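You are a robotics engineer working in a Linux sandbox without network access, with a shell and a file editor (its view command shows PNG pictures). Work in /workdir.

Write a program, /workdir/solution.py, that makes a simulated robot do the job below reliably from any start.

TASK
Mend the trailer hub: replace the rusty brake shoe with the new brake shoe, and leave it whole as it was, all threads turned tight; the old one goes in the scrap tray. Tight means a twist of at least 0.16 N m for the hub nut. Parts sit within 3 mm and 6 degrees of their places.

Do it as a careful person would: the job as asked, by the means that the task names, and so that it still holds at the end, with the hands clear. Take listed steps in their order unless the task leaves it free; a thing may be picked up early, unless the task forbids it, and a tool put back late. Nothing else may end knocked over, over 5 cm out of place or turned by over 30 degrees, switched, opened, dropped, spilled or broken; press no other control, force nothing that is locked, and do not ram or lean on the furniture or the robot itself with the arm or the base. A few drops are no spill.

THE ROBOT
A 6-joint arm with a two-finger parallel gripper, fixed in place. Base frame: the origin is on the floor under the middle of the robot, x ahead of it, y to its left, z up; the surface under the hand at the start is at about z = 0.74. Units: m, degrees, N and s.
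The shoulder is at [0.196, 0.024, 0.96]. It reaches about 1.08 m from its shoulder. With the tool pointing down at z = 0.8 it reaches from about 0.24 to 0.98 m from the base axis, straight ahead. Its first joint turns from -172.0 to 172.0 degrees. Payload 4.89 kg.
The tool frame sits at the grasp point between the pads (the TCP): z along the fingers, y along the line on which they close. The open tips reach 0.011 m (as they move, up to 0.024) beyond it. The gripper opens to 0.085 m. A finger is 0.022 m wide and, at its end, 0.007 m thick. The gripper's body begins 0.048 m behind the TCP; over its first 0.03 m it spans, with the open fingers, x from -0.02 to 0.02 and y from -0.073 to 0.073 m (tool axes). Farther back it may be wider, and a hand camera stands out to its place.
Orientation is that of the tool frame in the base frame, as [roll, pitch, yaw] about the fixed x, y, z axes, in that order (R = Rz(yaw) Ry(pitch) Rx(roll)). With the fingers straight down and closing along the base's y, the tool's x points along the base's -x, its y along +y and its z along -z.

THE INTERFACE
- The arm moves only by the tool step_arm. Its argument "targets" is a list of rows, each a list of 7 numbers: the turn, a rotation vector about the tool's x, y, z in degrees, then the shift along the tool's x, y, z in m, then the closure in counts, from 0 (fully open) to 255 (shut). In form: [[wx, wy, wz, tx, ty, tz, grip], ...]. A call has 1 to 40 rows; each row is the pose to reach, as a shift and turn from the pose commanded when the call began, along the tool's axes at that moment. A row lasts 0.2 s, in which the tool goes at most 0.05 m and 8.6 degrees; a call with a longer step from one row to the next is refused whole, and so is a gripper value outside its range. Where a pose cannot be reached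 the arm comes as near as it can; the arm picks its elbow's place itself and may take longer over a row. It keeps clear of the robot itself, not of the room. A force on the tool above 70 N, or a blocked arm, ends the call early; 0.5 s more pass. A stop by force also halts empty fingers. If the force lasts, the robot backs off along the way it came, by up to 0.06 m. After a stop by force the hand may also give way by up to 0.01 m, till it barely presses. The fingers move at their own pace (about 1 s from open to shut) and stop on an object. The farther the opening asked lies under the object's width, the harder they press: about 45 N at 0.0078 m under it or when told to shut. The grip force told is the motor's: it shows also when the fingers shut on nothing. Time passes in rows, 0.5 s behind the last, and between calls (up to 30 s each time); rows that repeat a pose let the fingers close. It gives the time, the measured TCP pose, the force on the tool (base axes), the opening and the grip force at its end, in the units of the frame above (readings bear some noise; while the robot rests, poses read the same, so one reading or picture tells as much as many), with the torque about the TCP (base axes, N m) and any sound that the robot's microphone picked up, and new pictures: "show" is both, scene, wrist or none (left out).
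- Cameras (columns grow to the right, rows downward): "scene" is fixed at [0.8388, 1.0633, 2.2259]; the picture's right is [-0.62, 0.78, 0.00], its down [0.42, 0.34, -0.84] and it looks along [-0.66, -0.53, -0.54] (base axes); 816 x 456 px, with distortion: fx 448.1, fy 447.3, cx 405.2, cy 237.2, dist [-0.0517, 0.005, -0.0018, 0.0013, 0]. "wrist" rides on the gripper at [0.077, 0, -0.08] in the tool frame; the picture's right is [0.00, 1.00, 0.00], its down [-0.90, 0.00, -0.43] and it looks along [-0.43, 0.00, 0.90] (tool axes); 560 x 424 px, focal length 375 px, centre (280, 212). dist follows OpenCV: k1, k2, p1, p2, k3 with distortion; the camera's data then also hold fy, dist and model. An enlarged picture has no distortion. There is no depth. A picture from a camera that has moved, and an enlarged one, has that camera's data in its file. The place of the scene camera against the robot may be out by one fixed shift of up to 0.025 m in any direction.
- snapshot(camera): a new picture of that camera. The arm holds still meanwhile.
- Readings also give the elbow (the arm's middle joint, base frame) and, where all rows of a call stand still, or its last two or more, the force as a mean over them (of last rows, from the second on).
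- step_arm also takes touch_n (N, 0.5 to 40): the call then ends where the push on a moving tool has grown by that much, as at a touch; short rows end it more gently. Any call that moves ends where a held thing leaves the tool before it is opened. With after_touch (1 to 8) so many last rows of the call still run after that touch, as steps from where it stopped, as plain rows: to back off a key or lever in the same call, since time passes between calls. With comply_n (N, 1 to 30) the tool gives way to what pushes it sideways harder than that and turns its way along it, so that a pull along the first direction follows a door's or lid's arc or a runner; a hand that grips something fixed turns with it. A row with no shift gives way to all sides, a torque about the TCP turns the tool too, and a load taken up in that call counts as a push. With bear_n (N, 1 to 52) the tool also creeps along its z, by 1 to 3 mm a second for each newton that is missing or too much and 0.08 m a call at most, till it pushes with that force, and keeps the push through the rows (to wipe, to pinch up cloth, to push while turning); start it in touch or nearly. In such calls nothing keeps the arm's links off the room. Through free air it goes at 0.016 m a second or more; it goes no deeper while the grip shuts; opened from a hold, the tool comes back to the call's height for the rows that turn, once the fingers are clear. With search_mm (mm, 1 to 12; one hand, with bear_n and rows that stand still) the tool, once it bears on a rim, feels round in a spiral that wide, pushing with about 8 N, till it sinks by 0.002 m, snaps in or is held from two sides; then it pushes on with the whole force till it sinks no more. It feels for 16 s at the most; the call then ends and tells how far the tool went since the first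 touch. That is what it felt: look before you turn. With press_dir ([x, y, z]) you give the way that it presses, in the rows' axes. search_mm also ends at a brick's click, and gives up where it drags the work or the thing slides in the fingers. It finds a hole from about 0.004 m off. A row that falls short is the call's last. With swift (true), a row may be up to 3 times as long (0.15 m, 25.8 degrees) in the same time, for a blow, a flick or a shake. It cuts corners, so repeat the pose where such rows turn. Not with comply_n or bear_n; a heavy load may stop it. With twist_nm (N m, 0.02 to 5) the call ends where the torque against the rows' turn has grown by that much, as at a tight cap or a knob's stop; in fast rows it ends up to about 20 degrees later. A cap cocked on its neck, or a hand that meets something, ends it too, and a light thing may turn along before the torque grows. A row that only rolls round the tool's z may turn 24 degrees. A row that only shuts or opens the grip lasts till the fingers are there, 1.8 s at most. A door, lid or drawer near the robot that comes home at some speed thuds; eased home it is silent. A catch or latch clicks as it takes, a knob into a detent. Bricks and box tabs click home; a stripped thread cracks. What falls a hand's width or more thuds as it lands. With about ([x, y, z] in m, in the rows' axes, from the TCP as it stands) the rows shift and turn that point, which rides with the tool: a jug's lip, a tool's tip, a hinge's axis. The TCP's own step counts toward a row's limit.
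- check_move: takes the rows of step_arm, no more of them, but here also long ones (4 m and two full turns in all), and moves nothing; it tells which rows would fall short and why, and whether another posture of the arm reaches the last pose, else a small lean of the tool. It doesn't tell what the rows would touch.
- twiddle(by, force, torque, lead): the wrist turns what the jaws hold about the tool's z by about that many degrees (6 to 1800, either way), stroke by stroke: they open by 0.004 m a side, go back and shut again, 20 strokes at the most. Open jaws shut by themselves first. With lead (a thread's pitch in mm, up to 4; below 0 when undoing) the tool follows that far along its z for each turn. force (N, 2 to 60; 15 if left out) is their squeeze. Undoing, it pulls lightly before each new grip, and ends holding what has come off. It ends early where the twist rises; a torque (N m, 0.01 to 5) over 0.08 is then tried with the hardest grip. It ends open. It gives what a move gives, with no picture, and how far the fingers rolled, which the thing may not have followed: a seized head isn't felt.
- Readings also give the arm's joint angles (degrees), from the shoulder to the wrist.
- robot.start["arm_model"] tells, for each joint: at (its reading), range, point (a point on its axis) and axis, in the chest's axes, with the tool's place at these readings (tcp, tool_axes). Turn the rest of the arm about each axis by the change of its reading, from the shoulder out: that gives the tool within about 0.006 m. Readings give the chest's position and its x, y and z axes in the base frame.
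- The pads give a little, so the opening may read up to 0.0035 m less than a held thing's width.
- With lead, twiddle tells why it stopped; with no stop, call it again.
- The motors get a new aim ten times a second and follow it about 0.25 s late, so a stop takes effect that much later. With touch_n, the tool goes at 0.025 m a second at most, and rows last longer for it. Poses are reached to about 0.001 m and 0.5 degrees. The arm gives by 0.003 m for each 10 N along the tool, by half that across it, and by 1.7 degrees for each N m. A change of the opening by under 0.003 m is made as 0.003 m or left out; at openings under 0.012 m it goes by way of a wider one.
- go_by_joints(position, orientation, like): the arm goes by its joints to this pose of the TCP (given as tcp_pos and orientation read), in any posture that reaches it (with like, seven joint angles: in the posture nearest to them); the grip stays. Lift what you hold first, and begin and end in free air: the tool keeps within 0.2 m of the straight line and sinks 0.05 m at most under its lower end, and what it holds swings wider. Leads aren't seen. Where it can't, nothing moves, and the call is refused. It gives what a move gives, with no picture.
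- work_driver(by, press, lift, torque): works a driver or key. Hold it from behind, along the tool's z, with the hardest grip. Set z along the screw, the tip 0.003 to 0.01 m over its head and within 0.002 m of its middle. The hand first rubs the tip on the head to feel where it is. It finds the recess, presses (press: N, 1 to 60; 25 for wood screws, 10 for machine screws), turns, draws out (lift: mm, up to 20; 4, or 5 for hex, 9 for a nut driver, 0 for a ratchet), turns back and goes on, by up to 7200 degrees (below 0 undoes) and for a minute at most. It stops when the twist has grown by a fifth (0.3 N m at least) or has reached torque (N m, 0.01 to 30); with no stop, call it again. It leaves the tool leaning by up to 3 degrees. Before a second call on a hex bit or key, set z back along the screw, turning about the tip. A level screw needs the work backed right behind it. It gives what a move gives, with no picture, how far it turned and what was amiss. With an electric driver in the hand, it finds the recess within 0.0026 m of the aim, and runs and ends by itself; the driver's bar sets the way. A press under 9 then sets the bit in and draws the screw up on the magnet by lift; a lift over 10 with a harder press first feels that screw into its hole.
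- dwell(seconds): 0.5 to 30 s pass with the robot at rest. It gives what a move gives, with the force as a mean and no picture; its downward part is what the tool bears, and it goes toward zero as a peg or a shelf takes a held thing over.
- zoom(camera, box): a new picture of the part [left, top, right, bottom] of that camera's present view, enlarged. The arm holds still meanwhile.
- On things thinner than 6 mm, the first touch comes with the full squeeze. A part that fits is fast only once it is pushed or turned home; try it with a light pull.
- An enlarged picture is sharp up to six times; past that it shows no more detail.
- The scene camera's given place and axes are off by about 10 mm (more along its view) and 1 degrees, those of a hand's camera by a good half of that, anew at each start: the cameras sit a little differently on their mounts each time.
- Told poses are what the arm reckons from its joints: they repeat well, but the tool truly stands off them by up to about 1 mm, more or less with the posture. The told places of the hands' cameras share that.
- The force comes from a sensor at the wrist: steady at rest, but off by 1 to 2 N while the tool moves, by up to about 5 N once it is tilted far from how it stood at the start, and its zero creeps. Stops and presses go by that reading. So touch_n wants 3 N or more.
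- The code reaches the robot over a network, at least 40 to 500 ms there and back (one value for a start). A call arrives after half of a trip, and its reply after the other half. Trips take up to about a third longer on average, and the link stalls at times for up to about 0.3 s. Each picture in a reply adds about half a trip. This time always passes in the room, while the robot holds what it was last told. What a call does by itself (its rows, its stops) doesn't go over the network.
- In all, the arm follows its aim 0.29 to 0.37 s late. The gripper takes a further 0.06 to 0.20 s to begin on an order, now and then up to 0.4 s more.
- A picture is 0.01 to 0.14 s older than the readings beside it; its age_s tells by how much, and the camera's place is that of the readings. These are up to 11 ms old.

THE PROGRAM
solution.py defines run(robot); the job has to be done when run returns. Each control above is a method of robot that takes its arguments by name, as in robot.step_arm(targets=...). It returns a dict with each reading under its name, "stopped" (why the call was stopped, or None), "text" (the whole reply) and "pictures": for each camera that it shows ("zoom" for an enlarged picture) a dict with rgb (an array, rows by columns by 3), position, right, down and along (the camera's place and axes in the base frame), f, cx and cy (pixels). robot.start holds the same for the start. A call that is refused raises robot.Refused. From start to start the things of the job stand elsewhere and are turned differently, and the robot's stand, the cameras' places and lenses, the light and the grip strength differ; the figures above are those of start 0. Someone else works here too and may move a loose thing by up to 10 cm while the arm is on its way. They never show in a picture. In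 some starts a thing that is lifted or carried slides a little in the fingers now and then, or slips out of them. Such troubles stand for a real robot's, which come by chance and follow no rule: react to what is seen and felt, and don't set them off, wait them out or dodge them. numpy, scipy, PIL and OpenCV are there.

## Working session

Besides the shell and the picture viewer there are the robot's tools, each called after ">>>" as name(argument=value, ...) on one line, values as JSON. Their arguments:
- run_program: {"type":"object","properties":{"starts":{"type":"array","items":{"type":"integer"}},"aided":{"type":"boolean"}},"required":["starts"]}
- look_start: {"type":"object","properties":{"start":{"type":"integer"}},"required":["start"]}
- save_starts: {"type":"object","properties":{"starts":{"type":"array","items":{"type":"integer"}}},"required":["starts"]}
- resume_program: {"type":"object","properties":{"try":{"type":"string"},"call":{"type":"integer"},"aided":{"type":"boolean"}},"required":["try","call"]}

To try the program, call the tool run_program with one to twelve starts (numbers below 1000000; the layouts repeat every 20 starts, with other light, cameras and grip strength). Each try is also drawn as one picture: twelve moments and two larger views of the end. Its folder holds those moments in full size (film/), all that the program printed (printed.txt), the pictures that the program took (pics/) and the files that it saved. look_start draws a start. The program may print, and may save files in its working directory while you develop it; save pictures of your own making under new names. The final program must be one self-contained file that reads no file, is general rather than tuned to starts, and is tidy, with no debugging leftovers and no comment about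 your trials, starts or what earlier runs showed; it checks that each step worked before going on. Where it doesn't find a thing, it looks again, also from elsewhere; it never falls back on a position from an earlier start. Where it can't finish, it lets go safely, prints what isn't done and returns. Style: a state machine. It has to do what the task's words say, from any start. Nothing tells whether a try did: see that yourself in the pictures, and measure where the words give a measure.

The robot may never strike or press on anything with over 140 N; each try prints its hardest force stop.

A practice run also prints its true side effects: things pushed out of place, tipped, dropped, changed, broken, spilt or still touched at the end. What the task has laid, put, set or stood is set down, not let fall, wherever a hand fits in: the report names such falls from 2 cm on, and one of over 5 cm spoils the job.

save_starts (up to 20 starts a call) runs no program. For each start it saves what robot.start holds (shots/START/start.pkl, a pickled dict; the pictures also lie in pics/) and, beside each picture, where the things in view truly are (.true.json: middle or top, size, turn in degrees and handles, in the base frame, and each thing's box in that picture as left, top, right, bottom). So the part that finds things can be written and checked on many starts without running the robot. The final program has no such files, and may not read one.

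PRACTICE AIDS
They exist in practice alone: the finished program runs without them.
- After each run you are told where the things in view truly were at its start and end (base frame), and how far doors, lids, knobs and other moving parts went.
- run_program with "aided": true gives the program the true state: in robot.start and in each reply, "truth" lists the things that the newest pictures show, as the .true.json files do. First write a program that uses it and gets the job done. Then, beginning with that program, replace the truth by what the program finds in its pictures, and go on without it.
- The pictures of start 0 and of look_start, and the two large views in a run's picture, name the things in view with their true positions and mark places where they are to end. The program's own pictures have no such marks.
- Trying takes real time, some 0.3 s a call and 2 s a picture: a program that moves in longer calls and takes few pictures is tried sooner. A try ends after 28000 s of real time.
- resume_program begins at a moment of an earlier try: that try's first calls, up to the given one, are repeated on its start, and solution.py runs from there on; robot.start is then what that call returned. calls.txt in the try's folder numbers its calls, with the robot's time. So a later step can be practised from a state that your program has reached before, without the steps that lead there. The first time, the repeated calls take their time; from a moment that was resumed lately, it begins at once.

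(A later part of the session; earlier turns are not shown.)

```bash
cd /workdir && cat src/d_arm.py src/e_bench.py
```

```text
# ---------------------------------------------------------------- the arm

GIVE = 0.0003   # metres by which the arm yields along the tool, for each newton


class Arm:
    """Moves the tool in the base frame. aim is the pose last commanded, which rows are counted from."""

    def __init__(self, robot):
        self.robot = robot
        self.now = robot.start
        self.aim = self.pose
        self.gap = FULL_OPENING
        self.least_width = None
        self.sounds = ""
        model = robot.start["arm_model"]
        self.base = np.array(model["point"][0]) + robot.start["chest position"]
        self.side_step = abs((np.array(model["tcp"]) - model["point"][0]) @ model["axis"][1])
        self.roll_limit = model["range"][6][1] - 2

    @property
    def pose(self):
        return Pose(np.array(self.now["tcp_pos"], float),
                    Rotation.from_euler("xyz", self.now["orientation"], degrees=True).as_matrix())

    @property
    def force(self):
        return np.array(self.now["force"], float)

    @property
    def opening(self):
        return self.now["grip_width"]

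    @property
    def roll(self):
        return self.now["joint angles"][6]

    @property
    def holding(self):
        return self.least_width is not None

    def posture(self, tool):
        """The angles of the first and the last joint, with the fingers down."""
        swing = heading(tool.centre - self.base) - np.degrees(np.arcsin(min(1, self.side_step / span(tool.centre, self.base))))
        return swing, wrap(swing + 180 - yaw_of(tool.axes))

    def can_roll(self, tool):
        return abs(self.posture(tool)[1]) < self.roll_limit

    def path(self, places, axes, pace):
        """Poses along a polyline. The tool turns on the level stretches, the way that the wrist's range allows."""
        line = np.vstack([self.aim.centre, *places])
        swing, roll = self.posture(Pose(line[-1], axes))
        rough = wrap(swing - self.now["joint angles"][0]) - (roll - self.roll)
        spin = rough + wrap(yaw_of(axes) - yaw_of(self.aim.axes) - rough)
        rest = Rotation.from_matrix(self.aim.axes.T @ turn("z", -spin) @ axes).as_rotvec()
        angle = abs(spin) + np.degrees(np.linalg.norm(rest))
        weights = span(line[1:], line[:-1]) + 1e-9
        weights[1:-1] += 1e-3
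        shares = np.r_[0, np.cumsum(weights)] / weights.sum()
        poses = []
        for start, end, before, after in zip(line, line[1:], shares, shares[1:]):
            count = int(np.ceil(max(np.linalg.norm(end - start) / pace, angle * (after - before) / 8, 1e-6)))
            for step in np.arange(1, count + 1) / count:
                share = before + (after - before) * step
                poses.append(Pose(start + (end - start) * step,
                                  turn("z", spin * share) @ self.aim.axes @ Rotation.from_rotvec(rest * share).as_matrix()))
        return poses

    def row(self, pose, gap):
        local = self.aim.relate(pose)
        closure = int(np.clip(round(255 * (1 - gap / FULL_OPENING)), 0, 255))
        return [*map(float, Rotation.from_matrix(local.axes).as_rotvec(degrees=True)), *map(float, local.centre), closure]

    def take(self, reply):
        self.now = reply
        self.sounds += "".join(line for line in reply["text"].split("\n") if line.startswith("heard"))

    def check_hold(self):
        if self.holding and self.opening < self.least_width:
            self.least_width = None
            raise Trouble("it has left the fingers")

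    def send(self, steps, **options):
        """Runs steps of (pose, opening); tells whether a touch ended them."""
        resumed = 0
        while steps:
            batch, start = steps[:40], self.aim
            self.take(self.robot.step_arm(targets=[self.row(*step) for step in batch], **options))
            stopped = self.now["stopped"] or ("out of reach" if "out of reach" in self.now["text"] else "")
            self.aim, self.gap = batch[-1]
            if not stopped:
                self.follow_reading()
                self.check_hold()
                steps = steps[40:]
                continue
            if "as much as was asked" in stopped:
                way = batch[-1][0].centre - batch[0][0].centre
                self.aim = self.aim.shifted((self.pose.centre - self.aim.centre) @ way / (way @ way) * way)
                self.check_hold()
                return True
            self.aim = self.pose
            self.check_hold()
            resumed += 1
            if "left the tool" not in stopped or resumed > 3:
                raise Trouble(f"the arm was stopped: {stopped}")
            lengths = [np.linalg.norm(np.divide(self.row(*step)[:6], [8] * 3 + [0.03] * 3)) for step in batch]
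            steps = steps[int(np.argmin(lengths)):]
        return False

    def follow_reading(self):
        """Keeps the aim from drifting away from the readings, while nothing bears on the tool."""
        if np.linalg.norm(self.force) < 3:
            miss = self.aim.relate(self.pose)
            twist = np.clip(Rotation.from_matrix(miss.axes).as_rotvec(), -0.01, 0.01)
            shift = miss.centre - 0.85 * np.clip(miss.centre, -0.0012, 0.0012)
            self.aim = self.aim.carry(Pose(shift, Rotation.from_rotvec(0.15 * twist).as_matrix()))

    def go(self, places, axes=None, pace=0.03, gap=None):
        """Goes through free air. A new opening is taken at the first place, or before setting out to a single one."""
        gap = self.gap if gap is None else gap
        poses = self.path(places, self.aim.axes if axes is None else axes, pace)
        if len(places) > 1:
            first = int(np.argmin([np.linalg.norm(pose.centre - places[0]) for pose in poses]))
        else:
            first, poses = 0, [self.aim] * (gap != self.gap) + poses
        self.send([(pose, self.gap if k < first else gap) for k, pose in enumerate(poses)])

    def rise(self, height, pace=0.02):
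        self.go([self.aim.centre + height * UP], pace=pace)

    def feel(self, place, force=4.0, way=UP):
        """Lines up over place by the reading and goes down to it, against way; tells whether it met something."""
        miss = place - self.pose.centre
        depth = max(-miss @ way, 0.001)
        start = self.aim.shifted(miss - miss @ way * way)
        count = int(np.clip(np.ceil(depth / 0.004), 2, 39))
        return self.send([(start.shifted(-depth * k / count * way), self.gap) for k in range(count + 1)], touch_n=force)

    def push(self, depth):
        """Aims this much lower, slowly, and stays there."""
        poses = self.path([self.aim.centre - depth * UP], self.aim.axes, 0.0025)
        self.send([(pose, self.gap) for pose in poses + poses[-1:]])

    def close(self, width, squeeze):
        """Closes on a thing of this width, and from then on watches that it stays."""
        gap = max(0.0, width - squeeze)
        self.send([(self.aim, gap)])
        if abs(self.opening - width) > min(0.003, 0.4 * width):
            raise Trouble("the fingers have not closed on it")
        self.least_width = max(0.8 * self.opening, gap + 0.0015)

    def release(self, gap, back):
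        """Opens, and draws back along the fingers."""
        self.least_width = None
        self.send([(pose, gap) for pose in [self.aim] + self.path([self.aim.point(-back * UP)], self.aim.axes, 0.02)])

    def spin(self, angle, lift=0.0, gap=None):
        """Sets the opening and rolls the tool, anticlockwise from above."""
        count = max(1, int(np.ceil(abs(angle) / 20)))
        self.send([(Pose(self.aim.centre + lift * UP * k / count, self.aim.axes @ turn("z", -angle * k / count)),
                    self.gap if gap is None else gap) for k in range(count + 1)])

    def screw(self, pitch, torque):
        """Runs a right-hand thread down and ends open; tells whether the twist rose to the torque."""
        self.least_width = None
        for _ in range(4):
            self.take(self.robot.twiddle(by=1800, force=20, lead=1000 * pitch, torque=torque))
            self.aim, self.gap = self.pose, self.opening
            if self.now["stopped"]:
                return "rose to the torque" in self.now["stopped"]
        return False

    def reaches(self, tool):
        return self.can_roll(tool) and self.can_go([tool.centre + 0.06 * UP, tool.centre], tool.axes)

    def can_go(self, places, axes):
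        poses = self.path(places, axes, 0.05)
        rows = [self.row(pose, self.gap) for pose in poses[::-int(np.ceil(len(poses) / 40))][::-1]]
        for before, row in zip(rows, rows[1:]):
            if np.linalg.norm(np.subtract(row[:3], before[:3])) > 180:      # the turn has passed half a circle
                row[:3] = map(float, np.multiply(row[:3], 1 - 360 / np.linalg.norm(row[:3])))
        return "every row is in reach" in self.robot.check_move(targets=rows)["text"]


# ---------------------------------------------------------------- the bench

# Whatever stands in the way is a set of posts: x, y, z of the top, and radius.

PLATE, BACKING, WEB = 0.012, 0.03, 0.048    # levels over the pan
STAND = np.array([[0, 0, 0.143, 0.0125], [0, 0, 0.103, 0.0165], [0, 0, 0.053, 0.026], [0, 0, BACKING, 0.09],
                  [0.06, 0, 0.072, 0.002], [-0.06, 0, 0.072, 0.002]]
                 + [[x, y, PLATE, 0.018] for x, y in product(np.linspace(-0.078, 0.078, 7), repeat=2)]
                 + [[x, y, top, 0.03] for x in np.arange(-0.3, 0.31, 0.04) for y, top in ((-0.225, 0.12), (-0.27, 0.26))])
PAN_MIDDLE, PAN_HALF = np.array([0, 0.02]), np.array([0.42, 0.17])
CAMERA = np.array([0.077, 0, -0.08])
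MARGIN = 0.018


def hand_slabs(opening):
    """Fingertips, knuckles, body, camera and wrist, as the ranges of x and y at some z of the tool."""
    half = opening / 2
    return [((-0.011, 0.011), (side * half, side * (half + reach)), z) for side in (-1, 1)
            for reach, z in ((0.007, tip_reach(opening)), (0.014, -0.012), (0.03, -0.03))] + [
        ((-0.02, 0.02), (-0.073, 0.073), -0.048), ((0.05, 0.1), (-0.035, 0.035), -0.06),
        ((-0.04, 0.04), (-0.04, 0.04), -0.08), ((-0.05, 0.05), (-0.05, 0.05), -0.14),
        ((-0.06, 0.06), (-0.06, 0.06), -0.2), ((-0.06, 0.06), (-0.06, 0.06), -0.3)]


def hand_room(tool, opening, posts):
    """The least distance between the hand and the posts."""
    points = tool.point([[x, y, z] for xs, ys, z in hand_slabs(opening)
                         for x in np.linspace(*xs, 5) for y in np.linspace(*ys, 2 + int(abs(ys[1] - ys[0]) / 0.012))])
    return np.maximum(span(points[:, None], posts[:, :3]) - posts[:, 3], points[:, 2:] - posts[:, 2]).min()


def floor_room(posts, others):
    """The least level distance between two sets of posts."""
    return (span(posts[:, None], others) - posts[:, 3:] - others[:, 3]).min(initial=np.inf)


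def arch(points):
    """The corners of the upper hull of points in a row."""
    excess = points[:, 2] - np.linspace(points[0, 2], points[-1, 2], len(points))
    peak = excess.argmax()
    return [points[0], points[-1]] if excess[peak] < 0.002 else arch(points[:peak + 1])[:-1] + arch(points[peak:])


class Bench:
    """What stands where. The hub's frame lies on the pan, with y towards the robot."""

    def __init__(self, hub, things, drum):
        self.hub, self.things, self.drum = hub, things, drum
        self.level = hub.centre[2]
        self.stand = np.c_[hub.point(STAND[:, :3]), STAND[:, 3]]

    def others(self, part):
        return [thing for thing in self.things if thing is not part and thing.pose is not None]

    def posts(self, without=None):
        return np.vstack([self.stand] + [thing.posts_at(thing.pose) for thing in self.others(without)])

    def route(self, start, end, opening, part=None, hold=None):
        """Places between two tool poses, that take the hand and its load over everything however it turns."""
        discs = [(np.hypot(max(map(abs, xs)), max(map(abs, ys))), z) for xs, ys, z in hand_slabs(opening)]
        lowest = 0.09
        if hold is not None:
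            depth = hold.centre[2] + part.depth(down(0) @ hold.axes) + 0.004
            discs.append((span(hold.point(part.hull), np.zeros(3)).max(), depth))
            lowest = 0.04 + depth
        lowest += 0.15 * max(np.hypot(*pose.axes[:2, 2]) for pose in (start, end))
        radii, depths = np.transpose(discs)
        posts = self.posts(part if hold is not None else None)
        line = np.linspace(start.centre, end.centre, 2 + int(span(start.centre, end.centre) / 0.01))
        near = (span(line[:, None], posts[:, :3]) - posts[:, 3])[..., None] < radii + MARGIN
        needed = np.where(near, posts[:, 2:3] + depths + MARGIN, self.level + lowest).max((1, 2))
        line[:, 2] = np.maximum(line[:, 2], np.maximum(needed, self.level + lowest))
        return arch(line) + [end.centre]

    def round_hub(self, start, end):
        """Places in front of the brake, on the way from one side of it to the other."""
        first, last = (wrap(heading(self.hub.local(place)) - 90) for place in (start, end))
        bearings = [bearing for bearing in (-30, 30) if min(first, last) < bearing < max(first, last)]
        return [self.hub.point(polar(0.18, 90 + bearing, 0.12)) for bearing in sorted(bearings, reverse=first > last)]

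    def over(self, tool):
        """The same pose, raised till the open hand is clear."""
        posts = self.posts()
        while hand_room(tool, FULL_OPENING, posts) < 0.01:
            tool = tool.shifted(0.005 * UP)
        return tool

    def hidden(self, part, tool):
        """The share of a part that other things hide from the hand's camera."""
        posts = self.posts(part)
        sights = np.linspace(part.pose.point(part.hull[::3]), tool.point(CAMERA), 30)[1:, :, None]
        return ((span(sights, posts[:, :3]) < posts[:, 3]) & (sights[..., 2] < posts[:, 2])).any((0, 2)).mean()

    def ledges(self, part):
        """The levels on which a part may lie, each with a test for the points that belong to it."""
        def within(centre, radius):
            return lambda points: span(points, centre) < radius

        def off_hub(points):
            return abs(self.hub.local(points)[..., :2]).max(-1)

        hub, drum = self.hub.centre, self.drum
        ledges = {self.level: lambda points: off_hub(points) > 0.095}
        if part.seat is not None:
            ledges[self.level + PLATE] = lambda points: off_hub(points) < 0.1
            if part is drum or not drum.seated:
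                ledges.update({self.level + BACKING: within(hub, 0.095), self.level + WEB: within(hub, 0.08)})
            if part is not drum:
                ledges[drum.pose.centre[2]] = within(drum.pose.centre, drum.radius)
        return ledges

    def search(self, view, part, mirages):
        """Poses of a part in a picture, leaving out its kin and the places where it proved not to be."""
        ledges = self.ledges(part)
        for share in (0.2, 0.6, 1.0) if part.seat is not None else ():     # caught on its pin
            ledges[part.seat.centre[2] - part.foot + share * part.entry] = lambda points: span(points, part.seat.point(part.anchor)) < 0.015
        decoys = np.vstack([np.zeros((0, 4)), *mirages] + [thing.posts_at(thing.pose) for thing in self.others(part)
                                                           if part.kin and thing.kin == part.kin])

        def possible(points, level):
            u, v, _ = self.hub.local(points).T
            free = ledges[level](points) & (abs(u) < 0.55) & (v > -0.18) & (v < 0.35)
            rays = (points - view.position) / (view.position[2] - points[:, 2:])
            for decoy in decoys:
                free &= span(view.position + rays * (view.position[2] - decoy[2]), decoy[:3]) > decoy[3] + 0.004
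            return free

        return search(view, part, list(ledges), possible)

    def rest_near(self, part, pose):
        """The way of lying flat on a ledge that comes nearest to a pose."""
        pose = part.face_up(pose)
        axes, height = max(part.rests, key=lambda rest: rest[0][2] @ pose.axes[2])
        levels = [level for level, holds in self.ledges(part).items() if holds(pose.point(part.anchor))]
        level = min(levels or [self.level], key=lambda level: abs(level + height - pose.centre[2]))
        change = pose.axes @ axes.T
        yaw = heading([change[0, 0] + change[1, 1], change[1, 0] - change[0, 1]])
        return Pose(at_height(pose.centre, level + height), turn("z", yaw) @ axes)

    def kept_free(self, part):
        """The places on the pan that big parts will need."""
        return np.array([[*self.hub.point([*thing.spot, 0]), thing.radius] for thing in self.others(part)
                         if thing.seated and isinstance(thing, (Drum, ReturnSpring))]).reshape(-1, 4)

    def is_aside(self, part):
        """Whether a part lies low, off the brake and in nothing's way."""
        posts = part.posts_at(part.pose)
        taken = np.vstack([[*self.hub.centre, 0.092], self.kept_free(part)]
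                          + [thing.posts_at(thing.pose) for thing in self.others(part)])
        low = part.pose.centre[2] < self.level + PLATE + part.depth(part.pose.axes) + 0.003
        return low and floor_room(posts, taken) > 0.006

    def berths(self, part, hold, opening):
        """Tool poses that set the held part down as upright as can be, the best first."""
        posts, spot = self.posts(part), self.hub.point([*part.spot, 0])
        taken = np.vstack([posts, self.kept_free(part)])
        tilts = part.righting(hold)

        def lowered(place, yaw, tilt, depth=None):
            axes = down(yaw, *tilt)
            pose = Pose(np.zeros(3), axes).carry(hold)
            shift = place - at_height(pose.point(part.middle), pose.centre[2])
            return Pose(shift + (depth or part.depth(pose.axes)) * UP, axes)

        if isinstance(part, ReturnSpring):      # across a corner of the plate, where its hooks hang free
            twist = Pose(np.zeros(3), down(0)).carry(hold).yaw
            corners = sorted((self.hub.point(polar(0.109, angle, PLATE)) for angle in range(45, 360, 90)),
                             key=lambda corner: span(corner, spot))
            loose = np.vstack([thing.posts_at(thing.pose) for thing in self.others(part)])
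            for (tilt, slant), corner, askew, half in product(tilts, corners, (0, 14, -14), (0, 180)):
                outward = heading(corner - self.hub.centre)
                tool = lowered(corner, outward + wrap(90 - twist, 180) + half + askew, tilt, part.girth)
                if (slant < 40 and floor_room(part.posts_at(tool.carry(hold)), loose) > 0.006
                        and hand_room(tool.shifted(0.008 * UP), opening, posts) > 0.004):
                    yield tool
        grid = self.hub.point([[u, v, 0] for u in np.arange(-0.38, 0.39, 0.02) for v in np.arange(-0.12, 0.17, 0.02)])
        places = sorted((place for place in [spot, *grid] if floor_room(np.r_[place, 0][None], taken) > 0.018),
                        key=lambda place: span(place, spot))
        for tilt, room in product(dict.fromkeys((tilts[0][0], (0, 0))), (0.015, 0.004)):
            yaws = [part.hand + k for k in (0, 30, -30, 60, -60, 90, -90, 180)]
            if np.hypot(*tilt) > 25:        # the arm then slants along the pan or towards the robot
                yaws = [self.hub.yaw + k + 90 * (tilt[1] != 0) for k in (0, 180)]
            for place, yaw in product(places, yaws):
                tool = lowered(place, yaw, tilt)
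                footprint = part.posts_at(tool.carry(hold))
                inside = (abs(self.hub.local(footprint[:, :3])[:, :2] - PAN_MIDDLE) + footprint[:, 3:] < PAN_HALF - 0.015).all()
                if inside and floor_room(footprint, taken) > room and hand_room(tool, opening, posts) > 0.008:
                    yield tool
```

```bash
cd /workdir && cat src/f_job.py
```

```text
# ---------------------------------------------------------------- the job

class State(Enum):
    NEXT = auto()
    FIND_HUB = auto()
    CALIBRATE = auto()
    SURVEY = auto()
    LOCATE = auto()
    APPROACH = auto()
    GRIP = auto()
    LOOSEN = auto()
    SET_DOWN = auto()
    INSERT = auto()
    PRESS = auto()
    TIGHTEN = auto()
    RECOVER = auto()
    DONE = auto()


class Goal(Enum):
    HUB = "measure the hub"
    BRAKE = "measure the brake"
    FOUND = "find the {}"
    PARKED = "take off the {}"
    SCRAPPED = "scrap the {}"
    FITTED = "fit the {}"


BENCH_TOP = 0.745   # roughly; a touch on the hub gives the true level
ROUNDS = 20         # how often one step of the plan may be begun


class Job:
    """Each state is the method of its name, which returns the next state."""

    def __init__(self, robot):
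        self.robot, self.arm = robot, Arm(robot)
        self.mount = np.zeros(6)
        self.hub = self.bench = None
        self.dust_cap, self.drum, self.tray = DustCap(), Drum(), Tray()
        self.old_shoe, self.new_shoe = RustyShoe(), Shoe()
        self.hub_parts = [self.dust_cap, Nut(), Washer(), Bearing(), self.drum]
        self.springs = [ReturnSpring(-1), ReturnSpring(1)]
        self.brake_parts = [SteadyCap(), SteadySpring(), *self.springs]
        self.plan = [(Goal.HUB, None), (Goal.FOUND, self.tray), (Goal.FOUND, self.new_shoe),
                     *((Goal.PARKED, part) for part in self.hub_parts), (Goal.BRAKE, None),
                     *((Goal.PARKED, part) for part in self.brake_parts),
                     (Goal.FOUND, self.tray), (Goal.SCRAPPED, self.old_shoe), (Goal.FITTED, self.new_shoe),
                     *((Goal.FITTED, part) for part in self.brake_parts[::-1] + self.springs + self.hub_parts[::-1])]
        self.step = -1
        self.goal = self.part = self.view = self.grasp = self.hold = None
        self.rounds = self.presses = 0
        self.mirages, self.misses = [], []      # places where the part proved not to be, and grasps that failed

    def run(self):
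        state = State.NEXT
        try:
            while state is not State.DONE:
                try:
                    state = getattr(self, state.name.lower())()
                except (Trouble, self.robot.Refused) as trouble:
                    print(f"{self.describe(self.goal, self.part)}: {trouble}")
                    self.count_round()
                    state = State.RECOVER
            print("The hub has its new shoe and is whole again; the rusty shoe is in the scrap tray.")
        except GiveUp as reason:
            print(f"Giving up: {reason}. Not done:", "; ".join(self.describe(*step) for step in self.plan[self.step:]))
        self.withdraw()

    @staticmethod
    def describe(goal, part):
        return goal.value.format(part and part.name)

    def count_round(self):
        self.rounds += 1
        if self.rounds > ROUNDS:
            raise GiveUp("too many attempts")

    def first_state(self):
        return {Goal.HUB: State.FIND_HUB, Goal.BRAKE: State.SURVEY}.get(self.goal, State.LOCATE)

    # ---- moving and looking

    @property
    def facing(self):
        return self.hub.yaw + 90

    def move(self, tool, gap=None):
        arm = self.arm
        opening = arm.opening if gap is None else gap
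        if arm.aim.is_near(tool) and opening < arm.opening + 0.003:
            places = [tool.centre]
        else:
            places = self.bench.route(arm.aim, tool, max(opening, arm.opening), self.part, self.hold)
        arm.go(places, tool.axes, gap=gap)

    def look(self):
        self.view = View(self.robot.snapshot(camera="wrist")["pictures"]["wrist"], self.mount)
        return self.view

    def look_from(self, place, yaw):
        """A picture from this place or from one nearer to the robot; None where there is none."""
        for inward in (0, 0.04, 0.08, 0.14):
            tool = self.bench.over(Pose(place + polar(inward, heading(self.arm.base - place)), down(yaw)))
            if self.arm.reaches(tool):
                self.move(tool, FULL_OPENING)
                return self.look()
        return None

    def lookouts(self, part):
        """Places and yaws to look for a part from: over where it should be, then all over the pan."""
        last = self.hub.point([*part.spot, 0])
        if part.pose is not None:
            last = part.pose.point(part.middle)
            height = max(self.bench.level + (0.19 if span(last, self.hub.centre) < 0.09 else 0.135), last[2] + 0.04 + part.radius)
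            yield at_height(last, height), part.side
            for spin in (0, 90, -90):
                yield at_height(last + polar(0.03, self.facing + spin), height + 0.04), self.facing + spin
        tour = [(u, 0.11, 90) for u in (-0.33, -0.17, 0, 0.17, 0.33)] + [(-0.08, -0.08, 180), (0.08, -0.08, 0)]
        tour += [(u, 0.24, 90) for u in (-0.2, 0.1, 0.35)]
        for u, v, yaw in sorted(tour, key=lambda stop: span(self.hub.point([*stop[:2], 0]), last) + (stop[1] > 0.2)):
            yield self.hub.point([u, v, 0.23]), self.hub.yaw + yaw

    @staticmethod
    def confirm(view, part):
        """Whether a picture shows a part on its seat or where it was left."""
        if part.seat is not None and part.off_seat(part.pose) < 0.04:
            pose = part.fit([view], part.seat, 0.001, spin=part.spin)
            if pose.match > 0.5 and part.sits(pose):
                part.pose, part.sure, part.seated = Pose(part.seat.centre, pose.axes), True, True
                return True
        if part.sure and not part.seated:
            pose = part.fit([view], part.pose, 0.002, spin=3)
            if pose.match > 0.7 and span(pose.centre, part.pose.centre) < 0.005:
                part.pose = pose
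                return True
        return False

    def sight(self, part):
        """Looks from place to place till a part is plain to see; failing that, takes the best find."""
        finds = []
        for place, yaw in list(self.lookouts(part)):
            view = self.look_from(place, yaw)
            if view is None:
                continue
            if part.pose is not None and self.confirm(view, part):
                return
            finds += [(pose, view, yaw) for pose in self.bench.search(view, part, self.mirages) if pose.match > 0.62][:1]
            if finds and finds[-1][0].match > 0.82:
                break
        if not finds:
            self.mirages, self.rounds = [], self.rounds + ROUNDS // 3
            raise Trouble(f"the {part.name} is nowhere to be seen")
        pose, self.view, part.side = max(finds, key=lambda find: find[0].match + find[0].score)
        part.pose, part.sure, part.seated = part.face_up(pose), False, False

    # ---- states that measure

    def next(self):
        self.step += 1
        if self.step == len(self.plan):
            return State.DONE
        self.goal, self.part = self.plan[self.step]
        self.rounds = self.presses = 0
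        self.mirages, self.misses = [], []
        return self.first_state()

    def find_hub(self):
        """Swings the hand round the robot, high up and looking outward, till it sees the hub."""
        arm = self.arm
        first = heading(arm.aim.centre - arm.base)
        for swing in np.array([0, 35, -35, 70, -70, 105, -105]) * (1 if first < 0 else -1):
            here = arm.aim.centre - arm.base
            arc = [arm.base + polar(np.hypot(*here[:2]), bearing, here[2]) for bearing in np.linspace(heading(here), first + swing, 4)]
            way = arc + [at_height(arm.base + polar(0.5, first + swing), BENCH_TOP + 0.42)], down(first + swing + 180, -12)
            if not arm.can_go(*way):
                continue
            arm.go(*way, gap=FULL_OPENING)
            poses = search(self.look(), Hub(), [BENCH_TOP], lambda points, _: abs(span(points, arm.base) - 0.7) < 0.3)
            if poses and poses[0].score > 0.33:
                self.hub = upright(at_height(poses[0].centre, BENCH_TOP), heading(arm.base - poses[0].centre) - 90)
                return State.CALIBRATE
        raise Trouble("it is nowhere to be seen")

    def sight_face(self):
        """A picture with the drum's face in it, turned by the quarter that puts its y nearest to the hub's."""
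        view, drum = self.look(), self.drum
        faces = search(view, drum, [BENCH_TOP + drum.home[2] - drum.foot], lambda points, _: span(points, self.hub.centre) < 0.11)
        if not faces or faces[0].score < 0.36:
            return view, None
        return view, Pose(faces[0].centre, faces[0].axes @ turn("z", 90 * round(wrap(self.hub.yaw - faces[0].yaw) / 90)))

    def calibrate(self):
        """Finds the hub's place and the camera's from the bolt holes, and feels for the level."""
        arm, drum, cap = self.arm, self.drum, self.dust_cap
        arm.go([self.hub.point([0, 0.06, 0.3])], down(self.facing))
        _, face = self.sight_face()
        if face is None:
            raise Trouble("that was not the hub")
        self.hub, sightings = upright(at_height(face.centre, BENCH_TOP), face.yaw), []
        for yaw, v, height in ((90, 0, 0.28), (200, 0, 0.28), (200, 0, 0.2), (90, -0.05, 0.22), (90, 0, 0.2), (-10, 0, 0.2), (-10, 0, 0.28)):
            tool = Pose(self.hub.point([0, v, height]), down(self.hub.yaw + yaw))
            if arm.can_roll(tool) and arm.can_go([tool.centre], tool.axes):
                arm.go([tool.centre], tool.axes)
                view, face = self.sight_face()
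                for hole in BOLT_HOLES if face else ():
                    found = fit([view], "light", ring(0.0056, 0, 24, hole=True), upright(face.point(hole)), 0.0008)
                    sightings += [(view, hole, view.project(found.centre))] * int(found.match > 0.95)
        if len(sightings) < 10:
            raise Trouble("too few bolt holes are in sight")
        _, face, _ = calibrate(sightings, self.hub.shifted(drum.home[2] * UP))
        top = at_height(face.centre, BENCH_TOP + cap.home[2] + cap.top + tip_reach(0.01))
        arm.go([top + 0.025 * UP], down(self.facing), gap=0.01)
        if not arm.feel(top - 0.02 * UP):
            raise Trouble("the dust cap is not there")
        level = BENCH_TOP + arm.pose.centre[2] - top[2]
        arm.rise(0.03)
        mount, face, error = calibrate(sightings, face.shifted((level - BENCH_TOP) * UP))
        if error > 0.8:
            raise Trouble("the pictures of the hub do not agree")
        self.mount, self.hub = mount, upright(at_height(face.centre, level), face.yaw)
        things = [part.mount(self.hub, self.facing, self.facing) for part in self.hub_parts]
        self.bench = Bench(self.hub, things + [self.tray, self.new_shoe], drum)
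        return State.NEXT

    def survey(self):
        """Finds the rusty side of the open brake, and the brake's frame from its two steady caps."""
        caps, rust = [], []
        for half in (0, 180):
            side = self.hub.carry(upright([0, 0, 0], half))
            view = self.look_from(side.point([0, 0, 0.185 + 0.01 * self.rounds]), side.yaw)
            if view is None:
                raise Trouble("the brake cannot be looked at")
            caps.append(SteadyCap().fit([view], side.carry(upright(SteadyCap.home)), 0.0015))
            rust.append(self.old_shoe.fit([view], side.carry(upright(Shoe.home)), 0.001, spin=1).match)
        if max(rust) < min(rust) + 0.25 or min(cap.match for cap in caps) < 0.6:
            raise Trouble("the brake does not look as it should")
        rusty, sound = caps if rust[0] > rust[1] else caps[::-1]
        yaw = heading(rusty.centre - sound.centre)
        brake = upright(at_height(rusty.centre, self.bench.level) - polar(SteadyCap.home[0], yaw), yaw)
        opposite = upright(brake.centre, yaw + 180)
        shoe_pose = self.new_shoe.pose
        for part in [*self.brake_parts, self.old_shoe, self.new_shoe]:
            part.mount(brake, self.facing, yaw)
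        self.new_shoe.pose, self.new_shoe.side, self.new_shoe.seated = shoe_pose, self.facing, False
        self.bench.things += [*self.brake_parts, self.old_shoe, Block().mount(brake, 0, 0)]
        self.bench.things += [kind().mount(opposite, 0, 0) for kind in (Shoe, SteadyCap, SteadySpring, Block)]
        return State.NEXT

    def locate(self):
        """Finds the part, and sees whether the step is done."""
        self.count_round()
        self.sight(self.part)
        return self.verdict()

    def verdict(self):
        part = self.part
        if self.goal is Goal.FOUND:
            return State.NEXT
        if self.goal is Goal.PARKED:
            return State.NEXT if part.sure and self.bench.is_aside(part) else State.APPROACH
        if self.goal is Goal.SCRAPPED:
            return State.NEXT if part.sure and self.is_scrapped() else State.APPROACH
        if part.seated and (part.fast or not (part.press or isinstance(part, Nut))):
            return State.NEXT
        return State.PRESS if part.seated and part.press and self.presses < 2 else State.APPROACH

    def is_scrapped(self):
        view, tray, shoe = self.view, self.tray, self.part
        if span(shoe.pose.centre, tray.pose.centre) < 0.2 and tray.fit([view], tray.pose, 0.001).match < 0.6:
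            self.sight(tray)
            self.view = view
        return (abs(tray.pose.local(shoe.pose.point(shoe.hull))[:, :2]) < tray.half[:2]).all()

    # ---- states that handle a part

    def choose_grasp(self):
        part, posts = self.part, self.bench.posts(self.part)
        wanted = part.hand if part.seated else part.side

        def cost(grasp):
            room = 1 if part.seated else hand_room(grasp.tool, grasp.opening, posts)
            slant = part.righting(grasp.tool.relate(part.pose))[0][1]
            failed = sum(miss.is_near(grasp.tool) for miss in self.misses if not part.seated)
            swing = abs(wrap(yaw_of(grasp.tool.axes) - wanted))
            detour = self.goal is Goal.FITTED and not grasp.fits
            return grasp.cost + 800 * max(0, 0.006 - room) + slant / 30 + 2 * failed + 1.2 * detour + swing / 180

        grasps = part.grasps(part.pose)
        grasps += [grasp.leaned(lean) for grasp in grasps for lean in (-20, 20, -40, 40) if grasp.tool.tilt > 175]
        for grasp in sorted(grasps, key=cost):
            if self.arm.reaches(grasp.tool):
                return grasp
        raise GiveUp(f"the {part.name} is out of reach")

    def measure(self, views):
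        """The pose that the views bear out best; where it is in doubt, every view is searched for others."""
        part = self.part

        def settle(guess, source):
            free = part.fit(views, triangulate(views, part, guess, source), 0.0015, 0.002, 3, 4, rounds=28)
            flat = part.fit(views, self.bench.rest_near(part, free), 0.001, spin=2)
            return Pose(flat.centre, flat.axes, flat.match, flat.score / 0.88) if flat.score > 0.88 * free.score else free

        poses = [settle(part.pose, views[0])]
        if poses[0].match < 0.85 or part.slant(poses[0].axes) > 0.1:
            poses += [settle(guess, view) for view in views for guess in self.bench.search(view, part, self.mirages)[:4]
                      if guess.match > 0.55]
        return max(poses, key=lambda pose: pose.score)

    def approach(self):
        """Measures a loose part from near by and from two sides."""
        part, views = self.part, [self.view]
        self.grasp = self.choose_grasp()
        if part.seated:
            return State.GRIP
        tools = [self.bench.over(Pose(self.grasp.tool.centre + 0.045 * UP, down(yaw_of(self.grasp.tool.axes) + spin)))
                 for spin in (0, 60, -60, 120, -120, 180)]
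        tools.sort(key=lambda tool: round(4 * self.bench.hidden(part, tool)))
        for tool in list(islice(filter(self.arm.reaches, tools), 2))[::-1]:
            self.move(tool, FULL_OPENING)
            views.append(self.look())
        pose = self.measure(views)
        matches = [part.fit([view], pose, 0.0003, rounds=2).match for view in views]
        part.sure, part.side = min(max(matches[:-1], default=0), matches[-1]) > 0.45, yaw_of(self.arm.aim.axes)
        if not part.sure:
            self.mirages.append(np.r_[part.pose.point(part.anchor), 0.006])
            raise Trouble("it is not where it seemed to be")
        part.pose = part.face_up(pose)
        part.seated = part.sits(pose) and abs(pose.centre[2] - part.seat.centre[2]) < 0.002 and part.slant(pose.axes) < 4
        state = self.verdict()
        if state is not State.APPROACH:
            return state
        self.grasp = self.choose_grasp()
        return State.GRIP

    def grip(self):
        part, arm, tool = self.part, self.arm, self.grasp.tool
        back = -tool.axes[:, 2]
        self.misses.append(tool)
        clear = ((part.pose.point(part.hull) - tool.point(tip_reach(self.grasp.width) * UP)) @ back).max()
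        self.move(tool.shifted((np.clip(clear, 0.005, 0.04) + 0.01) * back), self.grasp.opening)
        arm.feel(tool.centre, way=back)
        short = (arm.pose.centre - tool.centre) @ back
        if short > 0.004:
            raise Trouble("the fingers met something on their way")
        tool = tool.shifted(short * back)
        arm.close(self.grasp.width, part.squeeze)
        self.misses.pop()
        self.hold = tool.relate(part.pose)
        return State.LOOSEN

    def loosen(self):
        """Draws the part straight off its pin, if it is on one."""
        part, arm = self.part, self.arm
        part.sure = part.seated = part.fast = False
        if part.off_seat(part.pose) < 0.006:
            if isinstance(part, Nut):
                self.unscrew()
            elif part.press:
                arm.rise(0.012, pace=0.001)
            height = arm.aim.carry(self.hold).centre[2] - part.seat.centre[2]
            arm.rise(max(part.entry + 0.008 - height, 0.002), pace=0.012)
            if isinstance(part, RustyShoe):
                arm.go([arm.aim.centre + 0.012 * UP, arm.aim.centre + self.way_out], pace=0.02)
        else:
            arm.rise(0.015, pace=0.008)
        return State.INSERT if self.goal is Goal.FITTED and self.grasp.fits else State.SET_DOWN

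    def unscrew(self):
        """Turns the nut stroke by stroke, till a light pull lifts it."""
        nut, arm = self.part, self.arm
        for _ in range(12):
            back = nut.period * np.floor((arm.roll_limit - 1 - arm.roll) / nut.period)
            if back > 0:
                arm.least_width = None
                arm.spin(-back, gap=nut.opening)
                arm.close(nut.width, nut.squeeze)
            stroke = nut.period * np.floor((arm.roll_limit - 1 + arm.roll) / nut.period)
            arm.spin(stroke, nut.pitch * stroke / 360)
            before = arm.pose.centre[2]
            arm.push(-0.004)
            if arm.pose.centre[2] > before + 0.0025:
                return
            arm.push(0.004)
        arm.least_width = None
        raise Trouble("it does not come off")

    @property
    def way_out(self):
        """The shift that takes a shoe from over its pin out of the brake."""
        return 0.085 * self.part.seat.axes[:, 0] + 0.012 * UP

    def carry(self, tool):
        """Moves the held part; a shoe goes low round the brake rather than over the axle."""
        if isinstance(self.part, Shoe):
            for place in self.bench.round_hub(self.arm.aim.centre, tool.centre):
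                if self.arm.reaches(Pose(place, tool.axes)):
                    self.move(Pose(place, tool.axes))
        self.move(tool)

    def tool_for(self, pose):
        """The tool's pose that puts the held part at this one."""
        axes = pose.axes @ self.hold.axes.T
        return Pose(pose.centre - axes @ self.hold.centre, axes)

    def scrap_berths(self):
        tray, shoe = self.tray.pose, self.part
        place = at_height(tray.centre, self.bench.level + Tray.floor + shoe.foot) + polar(0.01, heading(self.arm.base - tray.centre))
        tools = [self.tool_for(upright(place - polar(0.0485, yaw), yaw)) for yaw in (tray.yaw, tray.yaw + 180)]
        return sorted(tools, key=lambda tool: abs(wrap(yaw_of(tool.axes) - self.facing)))

    def choose_berth(self, blocked):
        berths = self.bench.berths(self.part, self.hold, self.grasp.opening)
        if self.goal is Goal.SCRAPPED and blocked is None and self.part.slant(down(0) @ self.hold.axes) < 25:
            berths = chain(self.scrap_berths(), berths)
        for tool in islice((tool for tool in berths if blocked is None or span(tool.centre, blocked) > 0.08), 150):
            if self.arm.reaches(tool) and self.arm.reaches(Pose(tool.carry(self.hold).point(self.part.middle) + 0.03 * UP, down(self.facing))):
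                return tool
        raise GiveUp(f"there is no room for the {self.part.name}")

    def set_down(self):
        """Lowers the part till it rests; if it meets something too early, tries another place."""
        part, arm, blocked = self.part, self.arm, None
        while True:
            tool = self.choose_berth(blocked)
            self.carry(tool.shifted(0.035 * UP))
            arm.feel(tool.centre - 0.01 * UP)
            if blocked is not None or arm.pose.centre[2] < tool.centre[2] + 0.009:
                break
            blocked = tool.centre
            arm.rise(0.03)
        self.let_go(self.bench.rest_near(part, tool.carry(self.hold)), yaw_of(tool.axes))
        return State.LOCATE

    def let_go(self, pose, side):
        self.part.pose, self.part.side, self.part.sure, self.hold = pose, side, True, None
        self.arm.release(self.grasp.opening, 0.04)

    def seat_tool(self):
        """The tool's pose with the held part on its seat, turned as near to the usual yaw as its shape allows."""
        part = self.part
        spin = wrap(part.hand - yaw_of(self.tool_for(part.seat).axes))
        if part.period:
            spin = part.period * round(spin / part.period)
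        tool = self.tool_for(Pose(part.seat.centre, turn("z", spin) @ part.seat.axes))
        if np.hypot(*tool.axes[:2, 2]) > np.sin(np.radians(7)):
            raise Trouble("it hangs askew in the fingers")
        return tool

    def gauge(self):
        """Sees how the part sits in the fingers."""
        part, tool = self.part, self.arm.pose
        expected = tool.carry(self.hold)
        sight = [self.look()], part.colour, part.outline_held(self.hold)
        pose = fit(*sight, expected, 0.001, spin=float(part.sways))
        if part.sways:
            free = fit(*sight, pose, 0.001, 0.001, 1, 3, rounds=24)
            pose = pose if pose.score > 0.93 * free.score else free
        slid = np.linalg.norm(pose.point(part.nose) - expected.point(part.nose))
        if pose.match < 0.35 or slid > (0.005 if part.sways else 0.0015) or abs(self.arm.opening - self.grasp.width) > 0.003:
            raise Trouble("it has slid in the fingers")
        self.hold = tool.relate(pose if part.sways else expected.shifted(0.6 * (pose.centre - expected.centre)))

    def insert(self):
        """Lowers the part onto its seat; where it catches, follows the side push or feels round."""
        part, arm = self.part, self.arm
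        above = self.seat_tool().shifted((part.entry + 0.012) * UP)
        if isinstance(part, Shoe):
            self.carry(above.shifted(self.way_out))
            arm.go([above.centre + 0.012 * UP, above.centre], pace=0.02)
        self.move(above)
        self.gauge()
        part.find_seat(self.view)
        tool = self.seat_tool()
        self.move(tool.shifted((part.entry + 0.008) * UP))
        free, aside = arm.force, np.zeros(3)

        def height():
            return arm.pose.centre[2] - tool.centre[2]

        for attempt in range(10):
            arm.feel(tool.centre + aside - 0.004 * UP)
            if height() > part.proud:
                arm.push(0.0025)
            on_pin = attempt >= 4 and height() < min(part.entry - 0.006, 0.02)
            if height() <= part.proud or on_pin:
                break
            push = arm.force - free
            if push[2] > 3:
                side = np.hypot(*push[:2])
                aside = aside + 0.0007 * at_height(push, 0) / side if side > 1.2 else polar(0.001 + 0.00015 * attempt, 137 * attempt)
                arm.rise(0.007)
        else:
            raise Trouble("it does not go onto its seat")
        if isinstance(part, Nut):
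            return State.TIGHTEN
        self.let_go(part.seat, part.gaze)
        return State.PRESS if part.press else State.LOCATE

    def press(self):
        """Presses the part home with the fingertips."""
        part, arm = self.part, self.arm
        self.presses += 1
        top = part.seat.centre + (part.top + tip_reach(part.press)) * UP - polar(part.ahead, part.hand)
        self.move(Pose(top + 0.016 * UP, down(part.hand)), part.press)
        if arm.feel(top - 0.003 * UP) and arm.pose.centre[2] < top[2] + 0.009:
            arm.sounds = ""
            for depth in (0.011, 0.007):
                arm.push(depth)
                if "snap" in arm.sounds:
                    break
            part.fast = "snap" in arm.sounds if part.clicks else arm.pose.centre[2] < top[2] + 0.0012
        arm.go([top + 0.025 * UP], pace=0.01)
        return State.LOCATE

    def tighten(self):
        nut, arm = self.part, self.arm
        tool = self.seat_tool()
        nut.fast = arm.screw(nut.pitch, nut.torque) and arm.pose.centre[2] < tool.centre[2] + 0.0045
        self.let_go(nut.seat, nut.gaze)
        return State.LOCATE

    def recover(self):
        """Gets the hand clear; what it still holds is set down, to be taken anew."""
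        part, arm = self.part, self.arm
        if arm.holding:
            arm.rise(0.02, pace=0.01)
            return State.SET_DOWN
        if self.hold is not None:
            fallen = arm.pose.carry(self.hold)
            part.pose = Pose(at_height(fallen.centre, self.bench.level + part.foot), fallen.axes)
            part.side, self.hold = yaw_of(arm.aim.axes), None
        arm.release(max(arm.opening, self.grasp.opening if self.grasp else 0), 0.04)
        return self.first_state()

    def withdraw(self):
        """Sets down what the hand still holds, and lifts the hand clear."""
        arm = self.arm
        for move in (lambda: arm.holding and arm.feel(at_height(arm.aim.centre, self.bench.level)),
                     lambda: arm.release(min(arm.opening + 0.012, FULL_OPENING), 0.1)):
            try:
                move()
            except (Trouble, self.robot.Refused) as trouble:
                print(f"While withdrawing: {trouble}")


def run(robot):
    Job(robot).run()
```

```bash
cd /workdir && ls runs | tail -20; ls runs/041*146* | head -30; ls runs/041*146* | wc -l; wc -l runs/041*146*/calls.txt; tail -30 runs/041*146*/log.txt; cat lg.py u0.py h0.py
```

```text
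035_start107
035_start108
035_start111
035_start113
035_start114
035_start115
035_start118
035_start136
036_start100
037_start100
037_start115
037_start142
037_start149
038_start142
039_start142
040_start115
041_start100
041_start143
041_start146
041_start152
calls.txt
ck00_0.ck
ck01_29.ck
ck02_32.ck
ck03_35.ck
ck04_52.ck
ck05_92.ck
ck06_108.ck
ck07_125.ck
ck08_141.ck
ck09_147.ck
ck10_184.ck
ck11_200.ck
ck12_216.ck
ck13_265.ck
ck14_271.ck
ck15_401.ck
ck16_514.ck
film
film.png
log.txt
pics
printed.txt
solution.py
v000_FIND_HUB_.pkl
v001_CALIBRATE_.pkl
v002_CALIBRATE_.pkl
v003_CALIBRATE_.pkl
v004_CALIBRATE_.pkl
v005_CALIBRATE_.pkl
138
33260 runs/041_start146/calls.txt
  RECOVER v83 (150 65 100)
  LOCATE v83 S[1.00/0.63] (161 88 18) tilt 3 err(-0 0 3) true tilt 0
  GRIP w=0.0068 yaw 111 lean 0 cost 0.0 fits True
DROP new brake shoe at (-60 156 129)
      [437] step_arm [] the thing left the tool F [0.6, 0.1, 0.7] w 0.0 at (-90 156 120)
fit the new brake shoe: it has left the fingers
  RECOVER v86 (-90 156 159)
  LOCATE v86 S[0.52/0.28] S[0.52/0.32] S[0.66/0.39] S[0.58/0.34] S[0.88/0.46] (58 36 45) tilt 18 err(-22 20 -3) true tilt 0
  APPROACH v91 S[0.88/0.46] S[0.70/0.33] S[0.49/0.31] (58 36 45) tilt 18 err(-22 20 -3) true tilt 0
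fit the new brake shoe: it is not where it seemed to be
  RECOVER v93 (49 67 166)
  LOCATE v93 S[0.66/0.35] S[0.93/0.48] (64 13 57) tilt 20 err(-5 11 9) true tilt 0
  APPROACH v95 S[0.93/0.48] S[0.63/0.30] S[0.65/0.35] (50 36 48) tilt 15 err(-24 14 2) true tilt 0
  GRIP w=0.0184 yaw -13 lean 15 cost 0.4 fits True
fit the new brake shoe: the fingers met something on their way
  RECOVER v97 (10 80 114)
  LOCATE v97 0.60/0.26d5.5t15 S[0.79/0.35] 0.59/0.29d1.0t15 S[0.93/0.45] (63 16 63) tilt 18 err(-9 12 15) true tilt 0
  APPROACH v99 S[0.93/0.45] S[0.82/0.38] S[0.63/0.32] (63 16 63) tilt 18 err(-9 12 15) true tilt 0
fit the new brake shoe: it is not where it seemed to be
  RECOVER v101 (58 60 168)
  LOCATE v101 S[0.80/0.36] S[0.88/0.43] (66 21 51) tilt 25 err(-8 16 2) true tilt 0
  APPROACH v103 S[0.88/0.43] S[0.57/0.34] S[0.66/0.33] (60 13 46) tilt 0 err(-8 7 1) true tilt 0
  GRIP w=0.0072 yaw -57 lean 40 cost 4.0 fits False
      [510] step_arm ['heard: pop']  F [2.1, 2.7, -0.5] w 0.0068 at (57 53 88)
      [513] step_arm [] stopped in row 5: the held thing left the tool; the commanded pose is  F [-3.2, -0.2, 3.9] w 0.0 at (54 53 214)
  SET_DOWN v105 (54 53 214)
fit the new brake shoe: it has left the fingers
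  RECOVER v105 (41 75 245)
SKIP fit the new brake shoe too many attempts
#16 fit the return spring t=1468 call=514
import sys,re,glob
# lg.py run-pattern [steps...] : one line for each plain step, detail for the chosen ones
for r in sorted(glob.glob('runs/'+sys.argv[1])):
    try: T=open(r+'/log.txt').read()
    except Exception: print(r,'no log'); continue
    S=re.split(r'(?m)^#',T)[1:]; print('==',r[5:],T.strip().split('\n')[-1]); want=sys.argv[2:]
    for s,nx in zip(S,S[1:]+['t=0']):
        L=s.strip().split('\n'); n=L[0].split()[0]; dt=float(re.search(r't=(\d+)',nx)[1])-float(re.search(r't=(\d+)',L[0])[1])
        tr=[l.split(': ')[-1] if not l.startswith(('SKIP','Giving')) else l[:90] for l in L[1:] if not l.startswith((' ','END','The hub'))]; g=sum('GRIP' in l for l in L); ins=sum(l.startswith('      in') for l in L)
        if n in want:
            print('#'+L[0]); k=0
            for l in L[1:]:
                if l.startswith('      in'): k+=1; last=l; continue
                if k: print(f'   {k}x',last.strip()); k=0
                if re.search('unreachable|left the tool|  RECOVER|heard: pop',l): continue
                print(re.sub(r' 0\.[0-3]\d/-?0\.\d+d[\d.]+t\d+','',l).replace('true tilt','tt').replace('0.','.')[:170])
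        elif not want and (tr or g>1 or ins>4 or s.count('PRESS')>1): print(' #'+L[0].split(' t=')[0],f'{dt:.0f}s g{g} i{ins}','; '.join(re.sub(r'DROP .* at','DROP',t).replace('it has left the fingers','left').replace('the fingers met something on their way','met').replace('it is not where it seemed to be','mirage').replace('the fingers have not closed on it','noclose') for t in tr))
import pickle,glob,time,json
exec(''.join(open(f).read() for f in sorted(glob.glob('src/*.py'))))
def loadf(f,mount=None):
    r=pickle.load(open(f,'rb')); p,l,t=r[:3]; x=r[3] if len(r)>3 else {}
    if p['rgb'].ndim<3: p['rgb']=cv2.imdecode(p['rgb'],1)[:,:,::-1].copy()
    v=View(p,x.get('mount',np.zeros(6)) if mount is None else mount); v.truth=t; v.now=l; v.name=f
    for k in('hub','hold','seat','pose'): setattr(v,k,Pose(*x[k]) if x.get(k) else None)
    v.tool=Pose(np.array(l['tcp_pos']),Rotation.from_euler('xyz',l['orientation'],degrees=True).as_matrix())
    return v
def load(d,pat,mount=None): return [loadf(f,mount) for f in sorted(glob.glob(f'runs/{d}/v*{pat}.pkl'))]
def tru(v,name,near=None):
    near=v.now['tcp_pos'] if near is None else near
    o=[o for o in v.truth if o['name']==name]
    return min(o,key=lambda o:np.linalg.norm(np.array(o['centre'])-near)) if o else None
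def pic(v,sc=1):
    im=cv2.resize(v.picture['rgb'][:,:,::-1],None,fx=sc,fy=sc,interpolation=cv2.INTER_CUBIC)
    if hasattr(v,'name'): cv2.putText(im,v.name[5:-4].replace('_start',' '),(4,16),0,.55,(0,255,255),1,16)
    return im
def draw(v,o,p,sc=1,im=None):
    if im is None: im=pic(v,sc)
    ray=p.local(v.position)-o[:,:3]
    a,b=(ray*o[:,6:9]).sum(1)>0,(ray*o[:,9:12]).sum(1)>0; live=np.where(o[:,12]>0,a^b,a&b)
    for q in (v.project(p.point(o[live,:3]))+.5)*sc-.5: cv2.circle(im,(int(q[0]*16),int(q[1]*16)),20,(0,255,0),-1,16,4)
    return im
def sheet(ims,cols,name='m.png',sc=1):
    ims=[cv2.resize(i,None,fx=sc,fy=sc,interpolation=cv2.INTER_AREA) for i in ims]
    while len(ims)%cols: ims.append(ims[0]*0)
    cv2.imwrite(name,np.vstack([np.hstack(ims[i:i+cols]) for i in range(0,len(ims),cols)]))
def mm(v,d=0): return '('+' '.join(f'{x*1000:.{d}f}' for x in v)+')'
from u0 import *
OFF={'brake drum':[0,0,-.012],'return spring':[0,0,-.005],'new brake shoe':[.0485,0,0],'rusty brake shoe':[.0485,0,0]}
KIND={'dust cap':DustCap,'hub nut':Nut,'thrust washer':Washer,'small bearing':Bearing,'brake drum':Drum,'steady cap':SteadyCap,'steady spring':SteadySpring,'return spring':lambda:ReturnSpring(1),'new brake shoe':Shoe,'rusty brake shoe':RustyShoe,'scrap tray':Tray}
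def name_of(v): return v.name.split('_')[-1][:-4].replace('-',' ')
def true_of(v,name,near=None):
    n={'new brake shoe':'brake shoe'}.get(name,name)
    o=[o for o in v.truth if o['name']==n and 'centre' in o]
    if not o: return None
    near=np.array(v.now['tcp_pos']) if near is None else near
    return min(o,key=lambda o:span(o['centre'],near))
def setup(v,name):
    """a bench as the program would have it; kin from truth"""
    part=KIND[name](); hub=v.hub; drum=Drum().mount(hub,0,0) if name!='brake drum' else part
    if v.seat is not None: part.seat=v.seat; part.hand=part.side=part.gaze=hub.yaw+90
    o=tru(v,'brake drum')
    if name!='brake drum':
        if o is None: drum.pose=hub.carry(upright([-.26,-.045,.0505])); drum.seated=False
        else: drum.pose=upright(np.array(o['centre'])+.012*UP,o['yaw']); drum.seated=span(o['centre'],hub.centre)<.01
    things=[part,drum]; me=true_of(v,name)
    for o in v.truth:
        n={'brake shoe':'new brake shoe'}.get(o['name'],o['name'])
        if o is me or n not in KIND or n=='brake drum' or 'centre' not in o: continue
        t=KIND[n](); t.pose=upright(o['centre'],o['yaw']); t.pose=t.pose.shifted(-t.pose.axes@np.array(OFF.get(n,[0,0,0.]))); things.append(t)
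    if not drum.seated:
        things+=[Block().mount(hub,0,0),Block().mount(hub.carry(upright([0,0,0],180)),0,0)]
    part.pose=v.pose
    return part,Bench(hub,things,drum),me
def err(name,pose,o): return pose.point(OFF.get(name,[0,0,0]))-o['centre']
```

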